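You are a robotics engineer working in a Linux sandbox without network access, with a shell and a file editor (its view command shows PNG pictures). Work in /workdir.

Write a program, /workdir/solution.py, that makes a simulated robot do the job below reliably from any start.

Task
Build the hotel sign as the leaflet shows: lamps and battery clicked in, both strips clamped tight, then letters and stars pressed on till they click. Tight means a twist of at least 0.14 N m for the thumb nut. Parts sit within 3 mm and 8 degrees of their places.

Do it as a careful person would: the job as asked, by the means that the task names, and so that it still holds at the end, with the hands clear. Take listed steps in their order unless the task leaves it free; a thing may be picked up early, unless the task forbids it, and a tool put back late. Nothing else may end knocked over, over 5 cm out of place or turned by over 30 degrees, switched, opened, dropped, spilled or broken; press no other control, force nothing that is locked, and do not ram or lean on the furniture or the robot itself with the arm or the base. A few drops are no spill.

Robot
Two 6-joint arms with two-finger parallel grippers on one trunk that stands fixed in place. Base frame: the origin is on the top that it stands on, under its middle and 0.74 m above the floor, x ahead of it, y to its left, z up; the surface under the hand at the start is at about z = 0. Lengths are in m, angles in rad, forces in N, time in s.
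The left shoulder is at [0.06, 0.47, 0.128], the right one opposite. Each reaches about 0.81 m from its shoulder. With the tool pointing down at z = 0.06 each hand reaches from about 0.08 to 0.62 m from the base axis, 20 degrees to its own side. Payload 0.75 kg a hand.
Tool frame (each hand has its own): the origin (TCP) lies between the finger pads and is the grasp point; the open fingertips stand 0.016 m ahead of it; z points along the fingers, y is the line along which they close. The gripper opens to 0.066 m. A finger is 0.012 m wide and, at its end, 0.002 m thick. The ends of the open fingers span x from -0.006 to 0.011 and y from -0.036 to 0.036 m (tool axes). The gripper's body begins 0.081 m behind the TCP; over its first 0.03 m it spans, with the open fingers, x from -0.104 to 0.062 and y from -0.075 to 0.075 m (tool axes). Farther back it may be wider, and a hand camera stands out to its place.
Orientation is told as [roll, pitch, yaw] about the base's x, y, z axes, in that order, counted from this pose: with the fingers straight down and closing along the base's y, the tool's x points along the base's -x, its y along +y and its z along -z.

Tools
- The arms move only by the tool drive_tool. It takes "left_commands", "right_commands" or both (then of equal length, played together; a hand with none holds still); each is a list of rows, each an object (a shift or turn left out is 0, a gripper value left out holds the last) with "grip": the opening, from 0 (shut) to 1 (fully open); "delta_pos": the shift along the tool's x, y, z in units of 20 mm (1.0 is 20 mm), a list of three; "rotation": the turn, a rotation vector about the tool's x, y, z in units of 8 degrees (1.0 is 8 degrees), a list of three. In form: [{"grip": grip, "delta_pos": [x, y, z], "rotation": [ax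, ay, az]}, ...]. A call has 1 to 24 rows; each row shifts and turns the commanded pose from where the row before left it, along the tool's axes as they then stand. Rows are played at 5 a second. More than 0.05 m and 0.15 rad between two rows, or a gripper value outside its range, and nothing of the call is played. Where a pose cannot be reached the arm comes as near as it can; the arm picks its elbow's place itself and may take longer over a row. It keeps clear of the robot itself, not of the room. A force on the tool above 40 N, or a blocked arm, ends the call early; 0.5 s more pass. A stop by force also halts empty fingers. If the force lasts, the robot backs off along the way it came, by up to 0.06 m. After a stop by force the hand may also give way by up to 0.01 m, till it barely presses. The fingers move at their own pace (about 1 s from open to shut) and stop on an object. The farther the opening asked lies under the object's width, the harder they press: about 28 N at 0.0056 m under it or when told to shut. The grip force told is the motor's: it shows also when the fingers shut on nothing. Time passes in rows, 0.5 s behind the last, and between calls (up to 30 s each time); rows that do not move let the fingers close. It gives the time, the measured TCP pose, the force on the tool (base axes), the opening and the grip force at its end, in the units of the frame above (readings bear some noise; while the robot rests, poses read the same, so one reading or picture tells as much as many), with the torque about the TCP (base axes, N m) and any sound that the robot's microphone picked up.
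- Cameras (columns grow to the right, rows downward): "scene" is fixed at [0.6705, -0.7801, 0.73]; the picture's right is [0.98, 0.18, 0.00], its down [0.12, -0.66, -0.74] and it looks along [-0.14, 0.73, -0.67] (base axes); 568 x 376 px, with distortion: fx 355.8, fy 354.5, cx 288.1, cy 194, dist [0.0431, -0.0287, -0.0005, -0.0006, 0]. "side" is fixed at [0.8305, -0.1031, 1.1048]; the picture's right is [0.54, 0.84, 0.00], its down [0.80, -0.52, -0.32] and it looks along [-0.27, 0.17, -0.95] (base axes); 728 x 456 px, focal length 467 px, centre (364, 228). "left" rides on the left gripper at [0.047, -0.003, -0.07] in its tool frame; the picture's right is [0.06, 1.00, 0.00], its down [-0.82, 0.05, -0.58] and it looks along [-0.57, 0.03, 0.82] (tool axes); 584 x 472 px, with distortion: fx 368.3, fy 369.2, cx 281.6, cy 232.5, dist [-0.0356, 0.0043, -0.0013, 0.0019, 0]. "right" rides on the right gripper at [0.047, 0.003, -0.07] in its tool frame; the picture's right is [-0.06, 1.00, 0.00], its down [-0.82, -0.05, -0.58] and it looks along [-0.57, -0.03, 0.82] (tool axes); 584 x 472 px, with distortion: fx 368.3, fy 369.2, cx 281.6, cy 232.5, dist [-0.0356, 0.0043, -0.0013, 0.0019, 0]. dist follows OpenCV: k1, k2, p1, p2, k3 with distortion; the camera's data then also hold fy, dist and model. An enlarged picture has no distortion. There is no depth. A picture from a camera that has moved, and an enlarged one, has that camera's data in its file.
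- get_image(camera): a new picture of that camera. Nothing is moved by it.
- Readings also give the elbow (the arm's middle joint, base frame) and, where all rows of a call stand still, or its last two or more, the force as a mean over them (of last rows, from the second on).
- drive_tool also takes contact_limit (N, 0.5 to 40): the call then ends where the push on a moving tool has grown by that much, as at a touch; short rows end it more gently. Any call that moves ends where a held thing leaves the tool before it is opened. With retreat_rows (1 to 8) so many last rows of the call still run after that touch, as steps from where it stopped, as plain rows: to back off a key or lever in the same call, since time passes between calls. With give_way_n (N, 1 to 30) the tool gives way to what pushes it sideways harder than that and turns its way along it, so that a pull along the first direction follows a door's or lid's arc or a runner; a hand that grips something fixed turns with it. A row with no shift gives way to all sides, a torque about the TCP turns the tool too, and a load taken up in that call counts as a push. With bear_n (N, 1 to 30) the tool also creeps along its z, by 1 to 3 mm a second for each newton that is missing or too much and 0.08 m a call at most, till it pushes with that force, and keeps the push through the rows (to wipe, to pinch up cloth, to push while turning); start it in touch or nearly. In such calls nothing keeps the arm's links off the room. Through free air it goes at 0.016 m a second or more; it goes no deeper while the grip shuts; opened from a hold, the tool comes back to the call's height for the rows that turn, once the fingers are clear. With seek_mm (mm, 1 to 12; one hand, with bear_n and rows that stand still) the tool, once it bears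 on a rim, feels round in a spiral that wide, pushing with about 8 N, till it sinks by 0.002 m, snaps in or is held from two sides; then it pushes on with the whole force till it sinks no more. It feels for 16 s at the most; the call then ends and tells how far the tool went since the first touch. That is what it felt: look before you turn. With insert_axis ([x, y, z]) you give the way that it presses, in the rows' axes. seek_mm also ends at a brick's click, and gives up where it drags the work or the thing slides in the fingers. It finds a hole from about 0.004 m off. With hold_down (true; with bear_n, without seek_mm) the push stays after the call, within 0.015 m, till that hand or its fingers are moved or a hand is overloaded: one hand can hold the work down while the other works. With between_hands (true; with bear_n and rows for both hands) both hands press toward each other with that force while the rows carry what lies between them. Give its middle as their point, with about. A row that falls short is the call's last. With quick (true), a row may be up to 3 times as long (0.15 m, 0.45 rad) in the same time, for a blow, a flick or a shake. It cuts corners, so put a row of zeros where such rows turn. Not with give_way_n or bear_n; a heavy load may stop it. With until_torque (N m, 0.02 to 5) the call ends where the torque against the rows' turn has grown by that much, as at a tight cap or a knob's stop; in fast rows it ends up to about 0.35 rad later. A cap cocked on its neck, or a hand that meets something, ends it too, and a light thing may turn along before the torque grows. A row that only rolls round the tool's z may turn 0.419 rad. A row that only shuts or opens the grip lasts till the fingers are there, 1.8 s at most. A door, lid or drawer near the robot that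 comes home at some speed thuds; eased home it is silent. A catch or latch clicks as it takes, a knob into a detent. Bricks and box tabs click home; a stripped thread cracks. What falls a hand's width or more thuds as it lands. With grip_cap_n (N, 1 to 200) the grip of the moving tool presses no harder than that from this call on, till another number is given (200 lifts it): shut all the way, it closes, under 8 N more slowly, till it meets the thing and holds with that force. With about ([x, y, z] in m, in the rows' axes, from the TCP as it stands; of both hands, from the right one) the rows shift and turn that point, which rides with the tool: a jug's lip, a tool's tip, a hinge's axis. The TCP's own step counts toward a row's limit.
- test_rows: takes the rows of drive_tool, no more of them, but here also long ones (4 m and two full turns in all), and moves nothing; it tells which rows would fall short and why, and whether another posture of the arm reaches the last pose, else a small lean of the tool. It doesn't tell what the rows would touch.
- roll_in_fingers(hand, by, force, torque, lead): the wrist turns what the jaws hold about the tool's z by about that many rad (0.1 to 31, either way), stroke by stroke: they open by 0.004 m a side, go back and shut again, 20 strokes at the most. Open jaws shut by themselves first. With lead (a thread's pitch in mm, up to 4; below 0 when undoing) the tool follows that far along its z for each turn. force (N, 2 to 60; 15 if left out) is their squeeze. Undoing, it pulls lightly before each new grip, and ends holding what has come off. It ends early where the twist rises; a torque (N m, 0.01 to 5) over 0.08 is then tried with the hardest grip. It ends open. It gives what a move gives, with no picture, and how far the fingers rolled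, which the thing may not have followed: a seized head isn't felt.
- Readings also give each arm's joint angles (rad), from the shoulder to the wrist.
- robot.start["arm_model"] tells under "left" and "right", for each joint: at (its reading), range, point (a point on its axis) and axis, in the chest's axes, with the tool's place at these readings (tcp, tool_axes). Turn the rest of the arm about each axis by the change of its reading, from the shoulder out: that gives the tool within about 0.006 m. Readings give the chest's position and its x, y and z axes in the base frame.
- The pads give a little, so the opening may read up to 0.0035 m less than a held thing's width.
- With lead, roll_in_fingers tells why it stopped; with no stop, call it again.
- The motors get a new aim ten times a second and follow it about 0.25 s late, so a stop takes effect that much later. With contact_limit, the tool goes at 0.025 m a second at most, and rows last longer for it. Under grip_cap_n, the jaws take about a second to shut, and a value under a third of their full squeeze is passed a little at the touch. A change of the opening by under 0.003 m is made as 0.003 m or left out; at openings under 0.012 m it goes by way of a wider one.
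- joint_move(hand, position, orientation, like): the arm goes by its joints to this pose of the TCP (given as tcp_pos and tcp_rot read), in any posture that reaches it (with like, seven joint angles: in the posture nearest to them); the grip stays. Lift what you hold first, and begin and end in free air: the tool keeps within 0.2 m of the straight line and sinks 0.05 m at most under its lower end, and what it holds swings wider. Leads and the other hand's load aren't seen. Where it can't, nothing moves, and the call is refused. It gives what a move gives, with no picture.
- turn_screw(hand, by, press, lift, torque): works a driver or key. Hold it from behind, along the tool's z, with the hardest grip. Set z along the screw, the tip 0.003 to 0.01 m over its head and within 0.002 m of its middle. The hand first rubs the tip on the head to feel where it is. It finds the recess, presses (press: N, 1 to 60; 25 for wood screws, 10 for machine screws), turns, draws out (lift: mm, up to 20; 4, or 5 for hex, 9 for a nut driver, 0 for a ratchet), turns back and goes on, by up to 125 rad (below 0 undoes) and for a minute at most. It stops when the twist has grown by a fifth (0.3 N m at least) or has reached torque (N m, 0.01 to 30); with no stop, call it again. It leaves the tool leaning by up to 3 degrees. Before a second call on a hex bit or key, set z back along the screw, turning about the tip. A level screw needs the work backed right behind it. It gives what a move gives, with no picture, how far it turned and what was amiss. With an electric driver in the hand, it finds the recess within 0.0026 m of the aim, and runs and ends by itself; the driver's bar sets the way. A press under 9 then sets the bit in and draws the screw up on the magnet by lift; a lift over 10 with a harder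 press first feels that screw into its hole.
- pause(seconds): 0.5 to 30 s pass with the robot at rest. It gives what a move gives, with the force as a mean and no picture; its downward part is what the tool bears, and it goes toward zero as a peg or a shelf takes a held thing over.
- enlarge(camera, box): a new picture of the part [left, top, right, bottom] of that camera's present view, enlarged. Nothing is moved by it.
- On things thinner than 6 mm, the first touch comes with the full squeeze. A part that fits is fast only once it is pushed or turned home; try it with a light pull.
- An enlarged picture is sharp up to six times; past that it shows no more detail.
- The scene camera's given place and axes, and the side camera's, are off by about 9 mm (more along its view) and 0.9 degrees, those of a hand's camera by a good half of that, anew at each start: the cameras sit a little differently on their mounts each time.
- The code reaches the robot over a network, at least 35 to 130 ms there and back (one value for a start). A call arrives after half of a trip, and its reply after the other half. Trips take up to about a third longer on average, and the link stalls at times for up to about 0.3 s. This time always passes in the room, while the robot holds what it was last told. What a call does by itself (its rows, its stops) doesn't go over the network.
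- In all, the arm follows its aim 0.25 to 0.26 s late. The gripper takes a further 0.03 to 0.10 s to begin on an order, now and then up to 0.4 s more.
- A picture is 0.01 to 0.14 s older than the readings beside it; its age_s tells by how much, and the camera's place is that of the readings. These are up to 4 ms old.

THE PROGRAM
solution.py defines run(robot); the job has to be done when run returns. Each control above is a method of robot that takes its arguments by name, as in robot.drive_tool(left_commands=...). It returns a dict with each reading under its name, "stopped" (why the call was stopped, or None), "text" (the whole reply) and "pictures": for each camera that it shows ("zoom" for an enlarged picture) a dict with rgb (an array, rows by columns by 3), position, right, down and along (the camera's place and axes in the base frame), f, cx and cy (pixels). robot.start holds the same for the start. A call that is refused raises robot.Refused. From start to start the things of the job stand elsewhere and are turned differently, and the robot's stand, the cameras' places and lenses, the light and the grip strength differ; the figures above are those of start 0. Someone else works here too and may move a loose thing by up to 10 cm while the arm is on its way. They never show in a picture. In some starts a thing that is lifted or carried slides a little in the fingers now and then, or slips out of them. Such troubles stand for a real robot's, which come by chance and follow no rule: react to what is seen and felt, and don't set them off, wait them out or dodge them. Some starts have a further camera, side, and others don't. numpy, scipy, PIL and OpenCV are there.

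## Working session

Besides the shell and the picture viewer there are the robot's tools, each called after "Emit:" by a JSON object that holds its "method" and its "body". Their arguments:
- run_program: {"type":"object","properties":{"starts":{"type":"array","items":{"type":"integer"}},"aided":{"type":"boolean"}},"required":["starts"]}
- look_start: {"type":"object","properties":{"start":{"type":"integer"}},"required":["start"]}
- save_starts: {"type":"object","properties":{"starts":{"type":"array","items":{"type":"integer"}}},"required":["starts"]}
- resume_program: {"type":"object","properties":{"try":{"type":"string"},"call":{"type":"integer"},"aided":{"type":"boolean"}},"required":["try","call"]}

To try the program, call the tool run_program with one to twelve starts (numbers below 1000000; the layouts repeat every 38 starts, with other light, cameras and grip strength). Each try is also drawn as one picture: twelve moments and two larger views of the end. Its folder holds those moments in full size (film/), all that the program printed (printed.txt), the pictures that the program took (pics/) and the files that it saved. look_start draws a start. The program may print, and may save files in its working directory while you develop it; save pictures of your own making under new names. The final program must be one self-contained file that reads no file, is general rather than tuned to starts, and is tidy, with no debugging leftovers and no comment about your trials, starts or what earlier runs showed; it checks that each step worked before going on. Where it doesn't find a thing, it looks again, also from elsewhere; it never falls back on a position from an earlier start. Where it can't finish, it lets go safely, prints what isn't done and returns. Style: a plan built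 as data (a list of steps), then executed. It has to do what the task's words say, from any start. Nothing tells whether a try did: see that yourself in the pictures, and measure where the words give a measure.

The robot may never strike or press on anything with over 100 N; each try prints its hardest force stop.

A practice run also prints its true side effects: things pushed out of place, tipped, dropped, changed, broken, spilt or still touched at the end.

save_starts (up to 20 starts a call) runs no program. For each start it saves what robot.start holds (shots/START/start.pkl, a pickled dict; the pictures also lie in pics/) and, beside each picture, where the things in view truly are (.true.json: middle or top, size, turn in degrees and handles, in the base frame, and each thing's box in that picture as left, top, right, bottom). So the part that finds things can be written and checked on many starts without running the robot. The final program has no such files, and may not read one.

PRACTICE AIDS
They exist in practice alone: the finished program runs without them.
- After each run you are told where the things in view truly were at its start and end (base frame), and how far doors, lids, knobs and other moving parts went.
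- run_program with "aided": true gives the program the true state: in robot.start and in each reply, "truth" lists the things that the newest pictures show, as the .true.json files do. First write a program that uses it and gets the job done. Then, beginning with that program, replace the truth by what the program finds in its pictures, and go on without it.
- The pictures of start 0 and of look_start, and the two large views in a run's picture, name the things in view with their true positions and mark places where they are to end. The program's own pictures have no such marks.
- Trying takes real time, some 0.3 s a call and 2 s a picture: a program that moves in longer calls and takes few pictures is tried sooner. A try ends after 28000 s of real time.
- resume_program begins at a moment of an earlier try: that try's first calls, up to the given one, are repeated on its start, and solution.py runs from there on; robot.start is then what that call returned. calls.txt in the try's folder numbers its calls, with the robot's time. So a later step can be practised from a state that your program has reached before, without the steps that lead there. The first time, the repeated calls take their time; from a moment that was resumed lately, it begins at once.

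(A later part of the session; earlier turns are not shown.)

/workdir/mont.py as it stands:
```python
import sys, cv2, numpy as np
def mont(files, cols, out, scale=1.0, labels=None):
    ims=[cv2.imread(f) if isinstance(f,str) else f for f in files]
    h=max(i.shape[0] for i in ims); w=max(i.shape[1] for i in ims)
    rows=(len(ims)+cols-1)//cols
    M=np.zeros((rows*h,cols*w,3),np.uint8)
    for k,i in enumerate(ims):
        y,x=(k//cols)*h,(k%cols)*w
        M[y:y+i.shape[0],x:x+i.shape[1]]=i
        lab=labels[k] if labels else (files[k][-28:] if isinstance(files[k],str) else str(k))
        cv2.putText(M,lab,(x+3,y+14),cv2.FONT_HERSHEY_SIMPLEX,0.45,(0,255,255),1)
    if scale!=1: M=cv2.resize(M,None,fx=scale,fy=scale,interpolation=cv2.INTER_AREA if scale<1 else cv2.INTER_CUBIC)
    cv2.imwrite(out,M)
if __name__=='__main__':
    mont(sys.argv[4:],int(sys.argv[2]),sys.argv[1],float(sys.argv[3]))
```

Emit:
{"method": "run_program", "body": {"starts": [8,30]}}

```text
start 8: the program ran to its end; ended at 53 s after 38 calls; force stops 0; side effects: none; picture: runs/017_start8/film.png
truly, at the start (base frame, m): light box case middle [0.533, -0.023, 0.024], turned -106.0 degrees; letter strip middle [0.53, -0.343, 0.022], turned 180.0 degrees; star strip middle [0.53, -0.425, 0.022], turned 180.0 degrees; clamp bar middle [0.46, -0.279, 0.02], turned 90.0 degrees; clamp bar middle [0.46, -0.227, 0.02], turned 90.0 degrees; lamp module middle [0.489, 0.155, 0.009], turned 0.0 degrees; lamp module middle [0.365, 0.42, 0.01], turned -148.0 degrees; lamp module middle [0.451, 0.381, 0.013], turned 119.0 degrees; lamp module middle [0.389, 0.364, 0.013], turned 132.0 degrees; battery pack middle [0.562, -0.252, 0.014], turned 120.0 degrees; thumb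 nut middle [0.65, -0.28, 0.013], turned 90.0 degrees; thumb nut middle [0.613, -0.29, 0.013], turned 11.0 degrees; h-shaped letter middle [0.63, 0.293, 0.013], turned -35.0 degrees; o-shaped letter middle [0.598, 0.167, 0.013], turned -173.0 degrees; t-shaped letter middle [0.624, 0.354, 0.013], turned -76.0 degrees; e-shaped letter middle [0.52, 0.248, 0.013], turned -171.0 degrees
truly, at the end (base frame, m): light box case middle [0.533, -0.023, 0.024], turned -106.0 degrees; letter strip middle [0.53, -0.343, 0.022], turned 180.0 degrees; star strip middle [0.53, -0.425, 0.022], turned 180.0 degrees; clamp bar middle [0.46, -0.279, 0.02], turned 90.0 degrees; clamp bar middle [0.46, -0.227, 0.02], turned 90.0 degrees; lamp module middle [0.489, 0.155, 0.009], turned 0.0 degrees; lamp module middle [0.365, 0.42, 0.01], turned -148.0 degrees; lamp module middle [0.451, 0.381, 0.013], turned 119.0 degrees; lamp module middle [0.389, 0.364, 0.013], turned 132.0 degrees; battery pack middle [0.562, -0.252, 0.014], turned 120.0 degrees; thumb nut middle [0.65, -0.28, 0.013], turned 90.0 degrees; thumb nut middle [0.613, -0.29, 0.013], turned 11.0 degrees; h-shaped letter middle [0.63, 0.293, 0.013], turned -35.0 degrees; o-shaped letter middle [0.598, 0.167, 0.013], turned -173.0 degrees; t-shaped letter middle [0.624, 0.354, 0.013], turned -76.0 degrees; e-shaped letter middle [0.52, 0.248, 0.013], turned -171.0 degrees
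{}

start 30: the program ran to its end; ended at 48 s after 36 calls; force stops 0; side effects: none; picture: runs/017_start30/film.png
truly, at the start (base frame, m): light box case middle [0.568, -0.132, 0.024], turned 76.0 degrees; letter strip middle [0.555, -0.449, 0.022], turned 178.0 degrees; star strip middle [0.551, -0.531, 0.022], turned 178.0 degrees; clamp bar middle [0.487, -0.382, 0.02], turned 88.0 degrees; clamp bar middle [0.489, -0.33, 0.02], turned 88.0 degrees; lamp module middle [0.407, 0.084, 0.013], turned 23.0 degrees; lamp module middle [0.503, 0.201, 0.013], turned 5.0 degrees; lamp module middle [0.341, 0.315, 0.007], turned -111.0 degrees; lamp module middle [0.477, 0.246, 0.013], turned -159.0 degrees; battery pack middle [0.613, -0.363, 0.014], turned 88.0 degrees; thumb nut middle [0.573, -0.341, 0.013], turned 171.0 degrees; thumb nut middle [0.679, -0.339, 0.013], turned 88.0 degrees; h-shaped letter middle [0.567, 0.195, 0.013], turned 90.0 degrees; o-shaped letter middle [0.655, 0.065, 0.012], turned -148.0 degrees; t-shaped letter middle [0.629, 0.297, 0.013], turned 60.0 degrees; e-shaped letter middle [0.554, 0.085, 0.013], turned 169.0 degrees
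truly, at the end (base frame, m): light box case middle [0.568, -0.132, 0.024], turned 76.0 degrees; letter strip middle [0.555, -0.449, 0.022], turned 178.0 degrees; star strip middle [0.551, -0.531, 0.022], turned 178.0 degrees; clamp bar middle [0.487, -0.382, 0.02], turned 88.0 degrees; clamp bar middle [0.489, -0.33, 0.02], turned 88.0 degrees; lamp module middle [0.407, 0.084, 0.013], turned 23.0 degrees; lamp module middle [0.503, 0.201, 0.013], turned 5.0 degrees; lamp module middle [0.341, 0.315, 0.007], turned -111.0 degrees; lamp module middle [0.477, 0.246, 0.013], turned -159.0 degrees; battery pack middle [0.613, -0.363, 0.014], turned 88.0 degrees; thumb nut middle [0.573, -0.341, 0.013], turned 171.0 degrees; thumb nut middle [0.679, -0.339, 0.013], turned 88.0 degrees; h-shaped letter middle [0.567, 0.195, 0.013], turned 90.0 degrees; o-shaped letter middle [0.655, 0.065, 0.012], turned -148.0 degrees; t-shaped letter middle [0.629, 0.297, 0.013], turned 60.0 degrees; e-shaped letter middle [0.554, 0.085, 0.013], turned 169.0 degrees
{}
```

```bash
cd /workdir; grep -v "shot\|jump\|play" runs/017_start8/log.txt | cut -c1-700; grep -c jump runs/017_start8/log.txt; grep -h "leant\|stopped" runs/017_*/log.txt | cut -c1-300; python3 mont.py tmp/m.png 5 0.68 runs/017_start8/v*.jpg
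```

```text
  find 0.8s {'leaflet': 1} leaflet 0.81/1.00 [ 334 -138   12   92   60]
  find 1.8s {'case': 1} case 0.88/1.00 [ 554  -39  -11 -101    8]
  case [ 534.6  -21.6    0.  -105.6    0.2] err [-2.2  0.2 -0.2  5.6  0.7  4.3]
  case [ 536.   -21.5    0.  -106.2    0. ] err [-2.1  0.1 -0.3  5.1  0.3  5. ]
  case [ 535.5  -21.5   -0.  -106.4    0.1] err [-2.   0.1 -0.4  5.3  0.4  5.2]
  case [ 535.4  -21.4    0.  -106.4    0.1] err [-2.   0.1 -0.4  5.3  0.4  5.2]
  find 0.6s {'leaflet': 1} leaflet 0.81/0.77 [ 341 -133   11   92   60]
  find 0.6s {'board': 2} board 0.98/0.82 [ 530 -333    0    0    1]
  find 2.4s {'letter strip': 1, 'star strip': 1} letter strip 0.99/1.00 [ 530 -341   16  180    0] | star strip 0.97/0.98 [ 531 -423   17  180    0]
  find 10.0s {'bar': 2, 'battery': 1, 'nut': 2, 'lamp': 4, 'H': 1, 'O': 1, 'T': 1, 'E': 1, 'L': 1, 'star': 3} battery 0.98/1.00 [ 565 -249    5  119    9] | bar 0.96/1.00 [ 460 -276   16   90    0] | nut 0.91/1.00 [ 651 -280    7    8    0] | bar 0.89/1.00 [ 460 -227   15   90    1] | nut 0.86/1.00 [ 613 -288    7    7    0]
  case [ 534.   -20.5   -0.  -106.1    0. ] err [ 0.2  0.3 -0.2  0.4  0.7  3.4]
  case [ 533.5  -20.1   -0.  -105.9    0.1] err [ 0.   0.5 -0.6  0.5  1.1  3.2]
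  case [ 533.   -19.6   -0.1 -106.     0.1] err [-0.1  0.4 -0.3  0.6  1.   2.9]
  find 0.5s {'board': 1} board 0.92/0.92 [529 295  -1   0   0]
  find 6.7s {'lamp': 4, 'H': 1, 'O': 1, 'T': 1, 'E': 1, 'L': 1, 'star': 3} O 0.93/1.00 [596 171   4   7  14] | lamp 0.98/1.00 [451 383   6 118   6] | lamp 0.97/1.00 [388 366   6 132   0] | E 0.90/1.00 [ 519  248    4 -171    1] | L 0.95/1.00 [691 280   0   1   8] | H 0.89/1.00 [629 296   3 145   1] | lamp 0.89/1.00 [365 419   6  33  25] | T 0.86/1.00 [623 354   4 -76   0] | star 0.80/0.86 [388 270   3  26  13] | lamp 0.68/1.00 [487 152   0   0  17] | star 0.68/1.00 [463 301   4   8   0] | star 0.72/0.86 [551 336   4  26  10]
20
```

```bash
cd /workdir && wc -l src/*.py exp/dbg.py && cat src/a_math.py src/b_shape.py src/c_view.py
```

```text
  113 src/a_math.py
  121 src/b_shape.py
  203 src/c_view.py
  138 src/d_models.py
  268 src/e_hand.py
  186 src/f_world.py
  170 src/g_scout.py
   62 exp/dbg.py
 1261 total
import math
from functools import partial

import numpy as np
import cv2
from scipy.spatial.transform import Rotation

MM = 0.001
DEG = math.pi / 180
TURN = 2 * math.pi
UP = np.array([0.0, 0.0, 1.0])
DOWN = np.diag([-1.0, 1.0, -1.0])


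# ---------------------------------------------------------------- frames

def about(axis, angle):
    R, i, j = np.zeros(np.shape(angle) + (3, 3)), (axis + 1) % 3, (axis + 2) % 3
    c, s = np.cos(angle), np.sin(angle)
    R[..., axis, axis], R[..., i, i], R[..., j, j], R[..., j, i], R[..., i, j] = 1, c, c, s, -s
    return R


rx, ry, rz = (partial(about, axis) for axis in range(3))


def rexp(v):
    return cv2.Rodrigues(np.array(v, float))[0]


def rlog(R):
    return Rotation.from_matrix(R).as_rotvec()


def stack(*parts):
    return np.stack(np.broadcast_arrays(*parts), -1)


def every(*values):
    """All combinations of these values, as one flat array for each."""
    return [a.ravel() for a in np.meshgrid(*values, indexing="ij")]


def frame(R=np.eye(3), p=(0, 0, 0)):
    T = np.zeros(np.broadcast_shapes(R.shape[:-2], np.shape(p)[:-1]) + (4, 4))
    T[..., :3, :3], T[..., :3, 3], T[..., 3, 3] = R, p, 1
    return T


def flat(x, y, z=0.0, yaw=0.0):
    return frame(rz(yaw), stack(x, y, z))


def inv(T):
    R = np.swapaxes(T[..., :3, :3], -1, -2)
    return frame(R, -(R @ T[..., :3, 3:])[..., 0])


def apply(T, P):
    if T.ndim == 2:
        return np.asarray(P, float) @ T[:3, :3].T + T[:3, 3]
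    return np.asarray(P, float) @ np.swapaxes(T[..., :3, :3], -1, -2) + T[..., None, :3, 3]


def shifted(T, d):
    return frame(T[..., :3, :3], T[..., :3, 3] + d)


def nudge(d):
    return frame(rexp(d[3:]), d[:3])


def offset(A, B):
    """Shift and turn that lead from frame A to frame B, in A's axes."""
    D = inv(A) @ B
    return np.r_[D[:3, 3], rlog(D[:3, :3])]


def norm(v):
    return float(np.linalg.norm(v))


def unit(v):
    return v / np.maximum(np.linalg.norm(v, axis=-1, keepdims=True), 1e-12)


def wrap(a, period=TURN):
    return (a + period / 2) % period - period / 2


def yaw_of(T):
    return math.atan2(T[1, 0] - T[0, 1], T[0, 0] + T[1, 1])


def tilt_of(T):
    return math.acos(np.clip(T[2, 2], -1, 1))


def spread(shift, turn):
    """Covariance of a pose from its shifts in mm and its turns in degrees."""
    return np.diag(np.r_[np.ones(3) * shift * MM, np.ones(3) * turn * DEG] ** 2)


def skew(v):
    return np.array([[0, -v[2], v[1]], [v[2], 0, -v[0]], [-v[1], v[0], 0]])


def carry(cov, T):
    """Covariance of a frame that is fixed at T in the frame whose covariance is cov."""
    Rt = T[:3, :3].T
    J = np.block([[Rt, -Rt @ skew(T[:3, 3])], [np.zeros((3, 3)), Rt]])
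    return J @ cov @ J.T


# ---------------------------------------------------------------- shapes

# How the colour changes from outside an edge to inside it; ANY takes every change.
ANY = (0, 0, 0)
DARK = (-0.45, -0.45, -0.45)
LIGHT = (0.45, 0.45, 0.45)
RED = (0.8, -0.9, 0)
PINK = (0.6, -1.2, -0.6)
WHITE = (-0.15, 0.2, 0.9)
YELLOW = (0.5, 0.4, -1.1)
ORANGE = (0.4, -0.3, -0.8)
BLUE = (-0.8, -0.2, 0.8)


def box(x0, x1, y0, y1, radius=0.0):
    corners = np.array([(x1, y0), (x1, y1), (x0, y1), (x0, y0)], float)
    if not radius:
        return corners
    inward = np.array([(-1, 1), (-1, -1), (1, -1), (1, 1)]) * radius
    angles = [np.linspace(k - 1, k, 4) * math.pi / 2 for k in range(4)]
    return np.vstack([c + i + radius * np.c_[np.cos(a), np.sin(a)]
                      for c, i, a in zip(corners, inward, angles)])


def ring(x, y, radius, n=12, inner=None, phase=math.pi / 2):
    a = phase + np.arange(n) * 2 * math.pi / n
    r = np.where(np.arange(n) % 2, inner or radius, radius)
    return np.c_[x + r * np.cos(a), y + r * np.sin(a)]


def disc(radius):
    return cv2.getStructuringElement(cv2.MORPH_ELLIPSE, (2 * radius + 1,) * 2)


class Shape:
    """The edges of a thing made of upright prisms and flat prints. It is drawn in mm,
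    with outlines running counter-clockwise and holes clockwise."""

    CELL = 0.5 * MM

    def __init__(self, step=1.5):
        self.step, self.rows, self.solids = step, [], []

    def edge(self, a, b, face, other, colour, crease=0.0, printed=False, weight=1.0, step=None):
        a, b = np.array(a, float), np.array(b, float)
        length = norm(b - a)
        n = max(1, round(length / (step or self.step)))
        for t in (np.arange(n) + 0.5) / n:
            self.rows.append(np.r_[(a + t * (b - a)) * MM, (b - a) / length, face, other, colour,
                                   crease, printed, weight])

    @staticmethod
    def sides(outline):
        for a, b in zip(outline, np.roll(outline, -1, 0)):
            yield a, b, unit(np.array([b[1] - a[1], a[0] - b[0], 0.0]))

    def mark(self, outline, z, colour, weight=1.0, step=None):
        for a, b, out in self.sides(np.array(outline, float)):
            self.edge((*a, z), (*b, z), UP, out, colour, printed=True, weight=weight, step=step)
        return self

    def prism(self, outline, z0, z1, colour, crease=0.5, foot=1.0, weight=1.0, step=None):
        outline = np.array(outline, float)
        sides = list(self.sides(outline))
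        for (a, b, out), (_, c, nxt) in zip(sides, sides[1:] + sides[:1]):
            self.edge((*a, z1), (*b, z1), UP, out, colour, crease, weight=weight, step=step)
            if foot:
                self.edge((*a, z0), (*b, z0), -UP, out, colour, weight=weight * foot, step=step)
            if np.cross(out, nxt)[2] > 0:
                sharp = 0.6 * crease * (out @ nxt < 0.5)
                self.edge((*b, z0), (*b, z1), out, nxt, colour, sharp, weight=weight, step=step)
        hole = cv2.contourArea(outline.astype(np.float32), oriented=True) < 0
        return self.solid(outline, z0 if hole else z1)

    def solid(self, outline, z):
        self.solids.append((np.array(outline, float) * MM, z * MM))
        return self

    def add(self, other, T):
        R = T[:3, :3]
        for r in other.rows:
            self.rows.append(np.r_[apply(T, r[:3]), (r[3:12].reshape(3, 3) @ R.T).ravel(), r[12:]])
        self.solids += [(o @ R[:2, :2].T + T[:2, 3], z + T[2, 3]) for o, z in other.solids]
        return self

    def done(self):
        r = np.array(self.rows)
        self.point, self.along, self.face, self.other, self.colour = np.split(r[:, :15], 5, 1)
        self.crease, self.printed, self.weight = r[:, 15], r[:, 16] > 0, r[:, 17]
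        corners = np.vstack([o for o, _ in self.solids])
        self.low, self.high = corners.min(0), corners.max(0)
        self.top = max(z for _, z in self.solids)
        self.corner = self.low - 2 * self.CELL
        size = np.ceil((self.high - self.corner) / self.CELL).astype(int) + 3
        self.height = np.full(size[::-1], -1.0, np.float32)
        for outline, z in self.solids:
            cells = np.round((outline - self.corner) / self.CELL * 16).astype(np.int32)
            cv2.fillPoly(self.height, [cells], float(z), shift=4)
        self.height = cv2.erode(self.height, np.ones((3, 3)))
        return self

    def height_at(self, P):
        ij = np.round((P[..., :2] - self.corner) / self.CELL).astype(int)
        ij = np.clip(ij, 0, np.array(self.height.shape[::-1]) - 1)
        return self.height[ij[..., 1], ij[..., 0]]

    def seen_from(self, eye):
        """Indices, expected colour changes and weights of the edge points that an eye sees."""
        ray = unit(eye - self.point)
        a, b = (ray * self.face).sum(1), (ray * self.other).sum(1)
        outline = ((a > 0) != (b > 0)) | self.printed
        weight = self.weight * np.where(outline, 1.0, self.crease * (a > 0.08) * (b > 0.08))
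        weight[self.printed & (a < 0.1)] = 0
        index = np.flatnonzero(weight > 0)
        ray, start = ray[index], self.point[index] + 0.2 * MM * (self.face + self.other)[index]
        length = np.clip((self.top - start[:, 2]) / np.maximum(ray[:, 2], 0.2), 0, None)
        path = start[:, None] + ray[:, None] * (length[:, None] * np.linspace(0.03, 1, 24) ** 1.3)[..., None]
        index = index[(self.height_at(path) < path[..., 2] + 0.3 * MM).all(1)]
        return index, self.colour[index] * outline[index, None], weight[index]


# ---------------------------------------------------------------- pictures

class Fit:
    """A pose found in a picture, its covariance, the share of the thing's edges that were in
    view, and the share of these that were found."""

    def __init__(self, pose, cov, support=0.0, share=0.0):
        self.pose, self.cov, self.support, self.share = pose, cov, support, share


class View:
    """A picture without distortion, its camera's frame, and a mask of what may be used."""

    def __init__(self, picture, camera=None):
        rgb = np.ascontiguousarray(picture["rgb"])
        self.f = np.array([picture["f"], picture.get("fy", picture["f"])])
        self.c = np.array([picture["cx"], picture["cy"]])
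        self.size = np.array(rgb.shape[1::-1])
        self.free = np.ones(rgb.shape[:2], np.uint8)
        if np.any(picture.get("dist", 0)):
            K = np.array([[self.f[0], 0, self.c[0]], [0, self.f[1], self.c[1]], [0, 0, 1]])
            maps = cv2.initUndistortRectifyMap(K, np.array(picture["dist"], float), None, K,
                                               tuple(self.size), cv2.CV_32FC1)
            rgb = cv2.remap(rgb, *maps, cv2.INTER_CUBIC, borderMode=cv2.BORDER_REPLICATE)
            self.free = cv2.remap(self.free, *maps, cv2.INTER_NEAREST)
        self.free = cv2.erode(self.free, np.ones((5, 5)), borderValue=0)
        self.rgb = cv2.GaussianBlur(rgb.astype(np.float32), (0, 0), 0.7)
        self.camera, self.plans = self.told(picture) if camera is None else camera, {}

    @staticmethod
    def told(picture):
        u, _, v = np.linalg.svd(np.c_[picture["right"], picture["down"], picture["along"]])
        return frame(u @ v, picture["position"])

    def pixels(self, P, T=np.eye(4)):
        C = apply(inv(self.camera) @ T, P)
        return C[..., :2] / np.maximum(C[..., 2:], 0.004) * self.f + self.c

    def on_plane(self, uv, z):
        uv = np.asarray(uv, float)
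        ray = np.concatenate([(uv - self.c) / self.f, np.ones(uv.shape[:-1] + (1,))], -1) @ self.camera[:3, :3].T
        return self.camera[:3, 3] + ray * ((z - self.camera[2, 3]) / np.minimum(ray[..., 2:], -0.02))

    def sample(self, uv, image=None):
        image = self.rgb if image is None else image
        uv = np.asarray(uv, np.float32)
        out = cv2.remap(image, uv.reshape(len(uv), -1, 2), None, cv2.INTER_LINEAR, borderMode=cv2.BORDER_REPLICATE)
        return out.reshape(uv.shape[:-1] + image.shape[2:])

    def usable(self, uv):
        ij = np.clip(np.round(uv).astype(int), 0, self.size - 1)
        return self.free[ij[..., 1], ij[..., 0]] > 0

    def edges(self, shape, T):
        """The edge points of a shape at pose T that show: place, pixel, inward normal,
        expected colour change, weight, and how a change of pose moves each along its normal."""
        M = inv(self.camera) @ T
        index, colour, weight = shape.seen_from(inv(M)[:3, 3])
        C = apply(M, shape.point[index])
        uv = self.pixels(shape.point[index], T)
        keep = (C[:, 2] > 0.02) & self.usable(uv)
        index, colour, weight, C, uv = index[keep], colour[keep], weight[keep], C[keep], uv[keep]
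        P = shape.point[index]
        plane = unit(np.cross(C, shape.along[index] @ M[:3, :3].T))
        outward = np.where(shape.printed[index, None], 0, shape.face[index]) + shape.other[index]
        plane *= -np.sign((plane * (outward @ M[:3, :3].T)).sum(1, keepdims=True) + 1e-12)
        normal = unit(plane[:, :2] / self.f)
        slope = normal * self.f
        pull = np.c_[slope, -(slope * C[:, :2]).sum(1) / C[:, 2]] / C[:, 2:] @ M[:3, :3]
        return P, uv, normal, colour, weight, np.c_[pull, np.cross(P, pull)]

    def response(self, uv, normal, colour, reach):
        """Strength of the expected edge at whole pixels up to reach along each normal."""
        steps = np.arange(-reach - 1, reach + 2)[None, :, None] * normal[:, None] + uv[:, None]
        aside = normal[:, None, ::-1] * [1, -1]
        profile = sum(self.sample(steps + k * aside) for k in (-1.2, 0, 1.2)) / 3
        change = (profile[:, 2:] - profile[:, :-2]) / 2
        signed = (change * colour[:, None]).sum(2)
        strength = np.where(colour.any(1)[:, None], signed, 0.75 * np.linalg.norm(change, axis=2))
        return np.maximum(strength, 0) * self.usable(steps[:, 1:-1])

    def match(self, uv, normal, colour, reach):
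        """Distance along each normal to the likeliest edge, and how clear that edge is (0 to 1)."""
        r = self.response(uv, normal, colour, math.ceil(reach) + 1)
        left, mid, right = r[:, :-2], r[:, 1:-1], r[:, 2:]
        where = np.arange(mid.shape[1]) - mid.shape[1] // 2
        where = where + np.clip(0.5 * (right - left) / np.maximum(2 * mid - left - right, 1e-6), -0.5, 0.5)
        merit = (mid >= left) * (mid >= right) * np.sqrt(mid) * np.exp(-0.9 * (where / reach) ** 2)
        best = (np.arange(len(r)), merit.argmax(1))
        return where[best], np.clip((mid[best] - 1.5) / 6, 0, 1) * (merit[best] > 0)

    def fit(self, shape, T, cov, reaches=(6, 4, 3, 2, 2), mean=None):
        """Refine the pose T of a shape by its edges; mean and cov tell what is known beforehand."""
        mean = T if mean is None else mean
        prior = np.linalg.inv(cov)
        for reach in reaches:
            _, uv, normal, colour, weight, J = self.edges(shape, T)
            if len(uv) < 12:
                return Fit(T, cov)
            gap, clear = self.match(uv, normal, colour, reach)
            away, d = offset(mean, T), np.zeros(6)
            for width in np.geomspace(reach, max(0.3 * reach, 0.6), 4):
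                w = weight * clear / (1 + ((gap - J @ d) / width) ** 2) ** 2
                info = J.T @ (J * w[:, None]) + prior
                d = np.linalg.solve(info, J.T @ (w * gap) - prior @ away)
            T = T @ nudge(d)
            found = clear * np.exp(-0.5 * ((gap - J @ d) / 1.0) ** 2)
        whole = shape.seen_from(apply(inv(T), self.camera[:3, 3]))[2].sum()
        return Fit(T, np.linalg.inv(info), float(weight @ found / weight.sum()), float(weight.sum() / max(whole, 1)))

    def slide(self, shape, T, cov, tries=3000, keep=1):
        """The poses among many drawn from cov whose edges agree best with the picture."""
        _, uv, normal, colour, weight, J = self.edges(shape, T)
        if len(uv) < 12:
            return [T]
        pick = np.linspace(0, len(uv) - 1, min(len(uv), 400)).astype(int)
        uv, normal, colour, weight, J = uv[pick], normal[pick], colour[pick], weight[pick], J[pick]
        root = np.linalg.cholesky(cov)
        moves = (J @ root).astype(np.float32)
        scale = float(np.median(np.linalg.norm(moves, axis=1)))
        reach = int(np.clip(3.5 * scale, 6, 70))
        table = np.minimum(self.response(uv, normal, colour, reach), 14) * weight[:, None]
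        table = np.pad(table, ((0, 0), (1, 1))).astype(np.float32)
        rows, chance = np.arange(len(uv)) * table.shape[1], np.random.default_rng(1)
        pool, size = np.zeros((1, 6), np.float32), 1.2
        while True:
            blur = max(0.8, 0.22 * size * scale)
            soft = cv2.GaussianBlur(table, (2 * int(3 * blur) + 1, 1), blur) * math.sqrt(blur)
            drawn = pool[chance.integers(len(pool), size=tries)] + size * chance.standard_normal((tries, 6), np.float32)
            drawn = np.vstack([pool, drawn])
            cells = np.clip(np.rint(drawn @ moves.T).astype(np.int32) + reach + 1, 0, 2 * reach + 2)
            score = soft.ravel()[cells + rows].mean(1) - 0.01 * (drawn ** 2).sum(1)
            order, chosen = np.argsort(-score)[:300], []
            for k in order:
                if all(np.abs(moves @ (drawn[k] - c)).max() > 2 * blur + 1 for c in chosen):
                    chosen.append(drawn[k])
                    if len(chosen) == 8:
                        break
            pool, size, tries = np.array(chosen), size * 0.4, 1500
            if blur <= 0.8:
                return [T @ nudge(root @ c) for c in pool[:keep]]

    def track(self, shape, T, cov, keep=3):
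        """The best fit of a shape that is known to lie within cov of the pose T."""
        prior = np.linalg.inv(cov)
        fits = [self.fit(shape, start, cov, (4, 3, 2, 2), T) for start in self.slide(shape, T, cov, keep=keep)]
        fits.append(self.fit(shape, T, cov))
        return max(fits, key=lambda f: f.support - 0.003 * offset(T, f.pose) @ prior @ offset(T, f.pose))


class Plan:
    """A picture as seen square onto a plane, for finding outlines that lie in or near that plane."""

    def __init__(self, view, plane, area, cell):
        xs, ys = np.arange(area[0], area[1], cell), np.arange(area[2], area[3], cell)
        self.grid = stack(xs[None], ys[:, None], 0.0)
        uv = view.pixels(self.grid, plane)
        seen = view.usable(uv)
        rows, columns = np.flatnonzero(seen.any(1)), np.flatnonzero(seen.any(0))
        self.plane, self.cell, self.maps, self.empty = plane, cell, {}, seen.sum() < 100
        if not self.empty:
            part = np.s_[rows[0]:rows[-1] + 1, columns[0]:columns[-1] + 1]
            self.grid, uv, seen = self.grid[part], uv[part], seen[part]
            size = np.median(np.linalg.norm(np.diff(uv, axis=0), axis=2)[seen[1:]])
            image = view.sample(uv, cv2.GaussianBlur(view.rgb, (0, 0), 0.35 * size))
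            inner = cv2.erode(seen.astype(np.float32), np.ones((3, 3)))[..., None]
            self.slopes = [cv2.Sobel(image, cv2.CV_32F, 1 - k, k, scale=0.125) * inner for k in (0, 1)]

    def strength(self, colour, sector):
        """How clear an edge is, near each cell, whose inward normal points into this sector."""
        if (colour, sector) not in self.maps:
            (gx, gy), c, s = self.slopes, math.cos(sector * TURN / 24), math.sin(sector * TURN / 24)
            across, along = c * gx + s * gy, c * gy - s * gx
            if any(colour):
                across, along = across @ np.float32(colour), np.abs(along @ np.float32(colour))
            else:
                across, along = (0.75 * np.linalg.norm(g, axis=2) for g in (across, along))
            clear = np.sqrt(np.clip((across - 1.2 * along - 2) / 20, 0, 1))
            self.maps[colour, sector] = np.pad((clear + cv2.dilate(clear, np.ones((3, 3)))) / 2, 80)
        return self.maps[colour, sector]

    def search(self, shape, height, yaws, count, points=70):
        """Scores and poses of the best places for a shape whose level at this height is the plane."""
        if self.empty:
            return []
        index = np.flatnonzero(shape.face[:, 2] > 0.9)
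        total = np.cumsum(shape.weight[index])
        index = index[np.searchsorted(total, (np.arange(points) + 0.5) / points * total[-1])]
        size = self.grid.shape[:2]
        best, turned = np.zeros(size, np.float32), np.zeros(size)
        for yaw in yaws:
            cells = np.rint(shape.point[index] @ rz(yaw).T / self.cell).astype(int).clip(-80, 80) + 80
            inward = -shape.other[index] @ rz(yaw).T
            sectors = np.rint(np.arctan2(inward[:, 1], inward[:, 0]) / TURN * 24).astype(int) % 24
            score = np.zeros(size, np.float32)
            for (j, i, _), sector, colour in zip(cells, sectors, shape.colour[index]):
                score += self.strength(tuple(colour), sector)[i:i + size[0], j:j + size[1]]
            turned[score > best] = yaw
            best = np.maximum(best, score)
        peaks = np.argwhere(best >= np.maximum(cv2.dilate(best, np.ones((9, 9))), 1))
        peaks = sorted(map(tuple, peaks), key=lambda k: -best[k])[:count]
        return [(best[k] / points, self.plane @ flat(*self.grid[k][:2], -height, turned[k])) for k in peaks]
```

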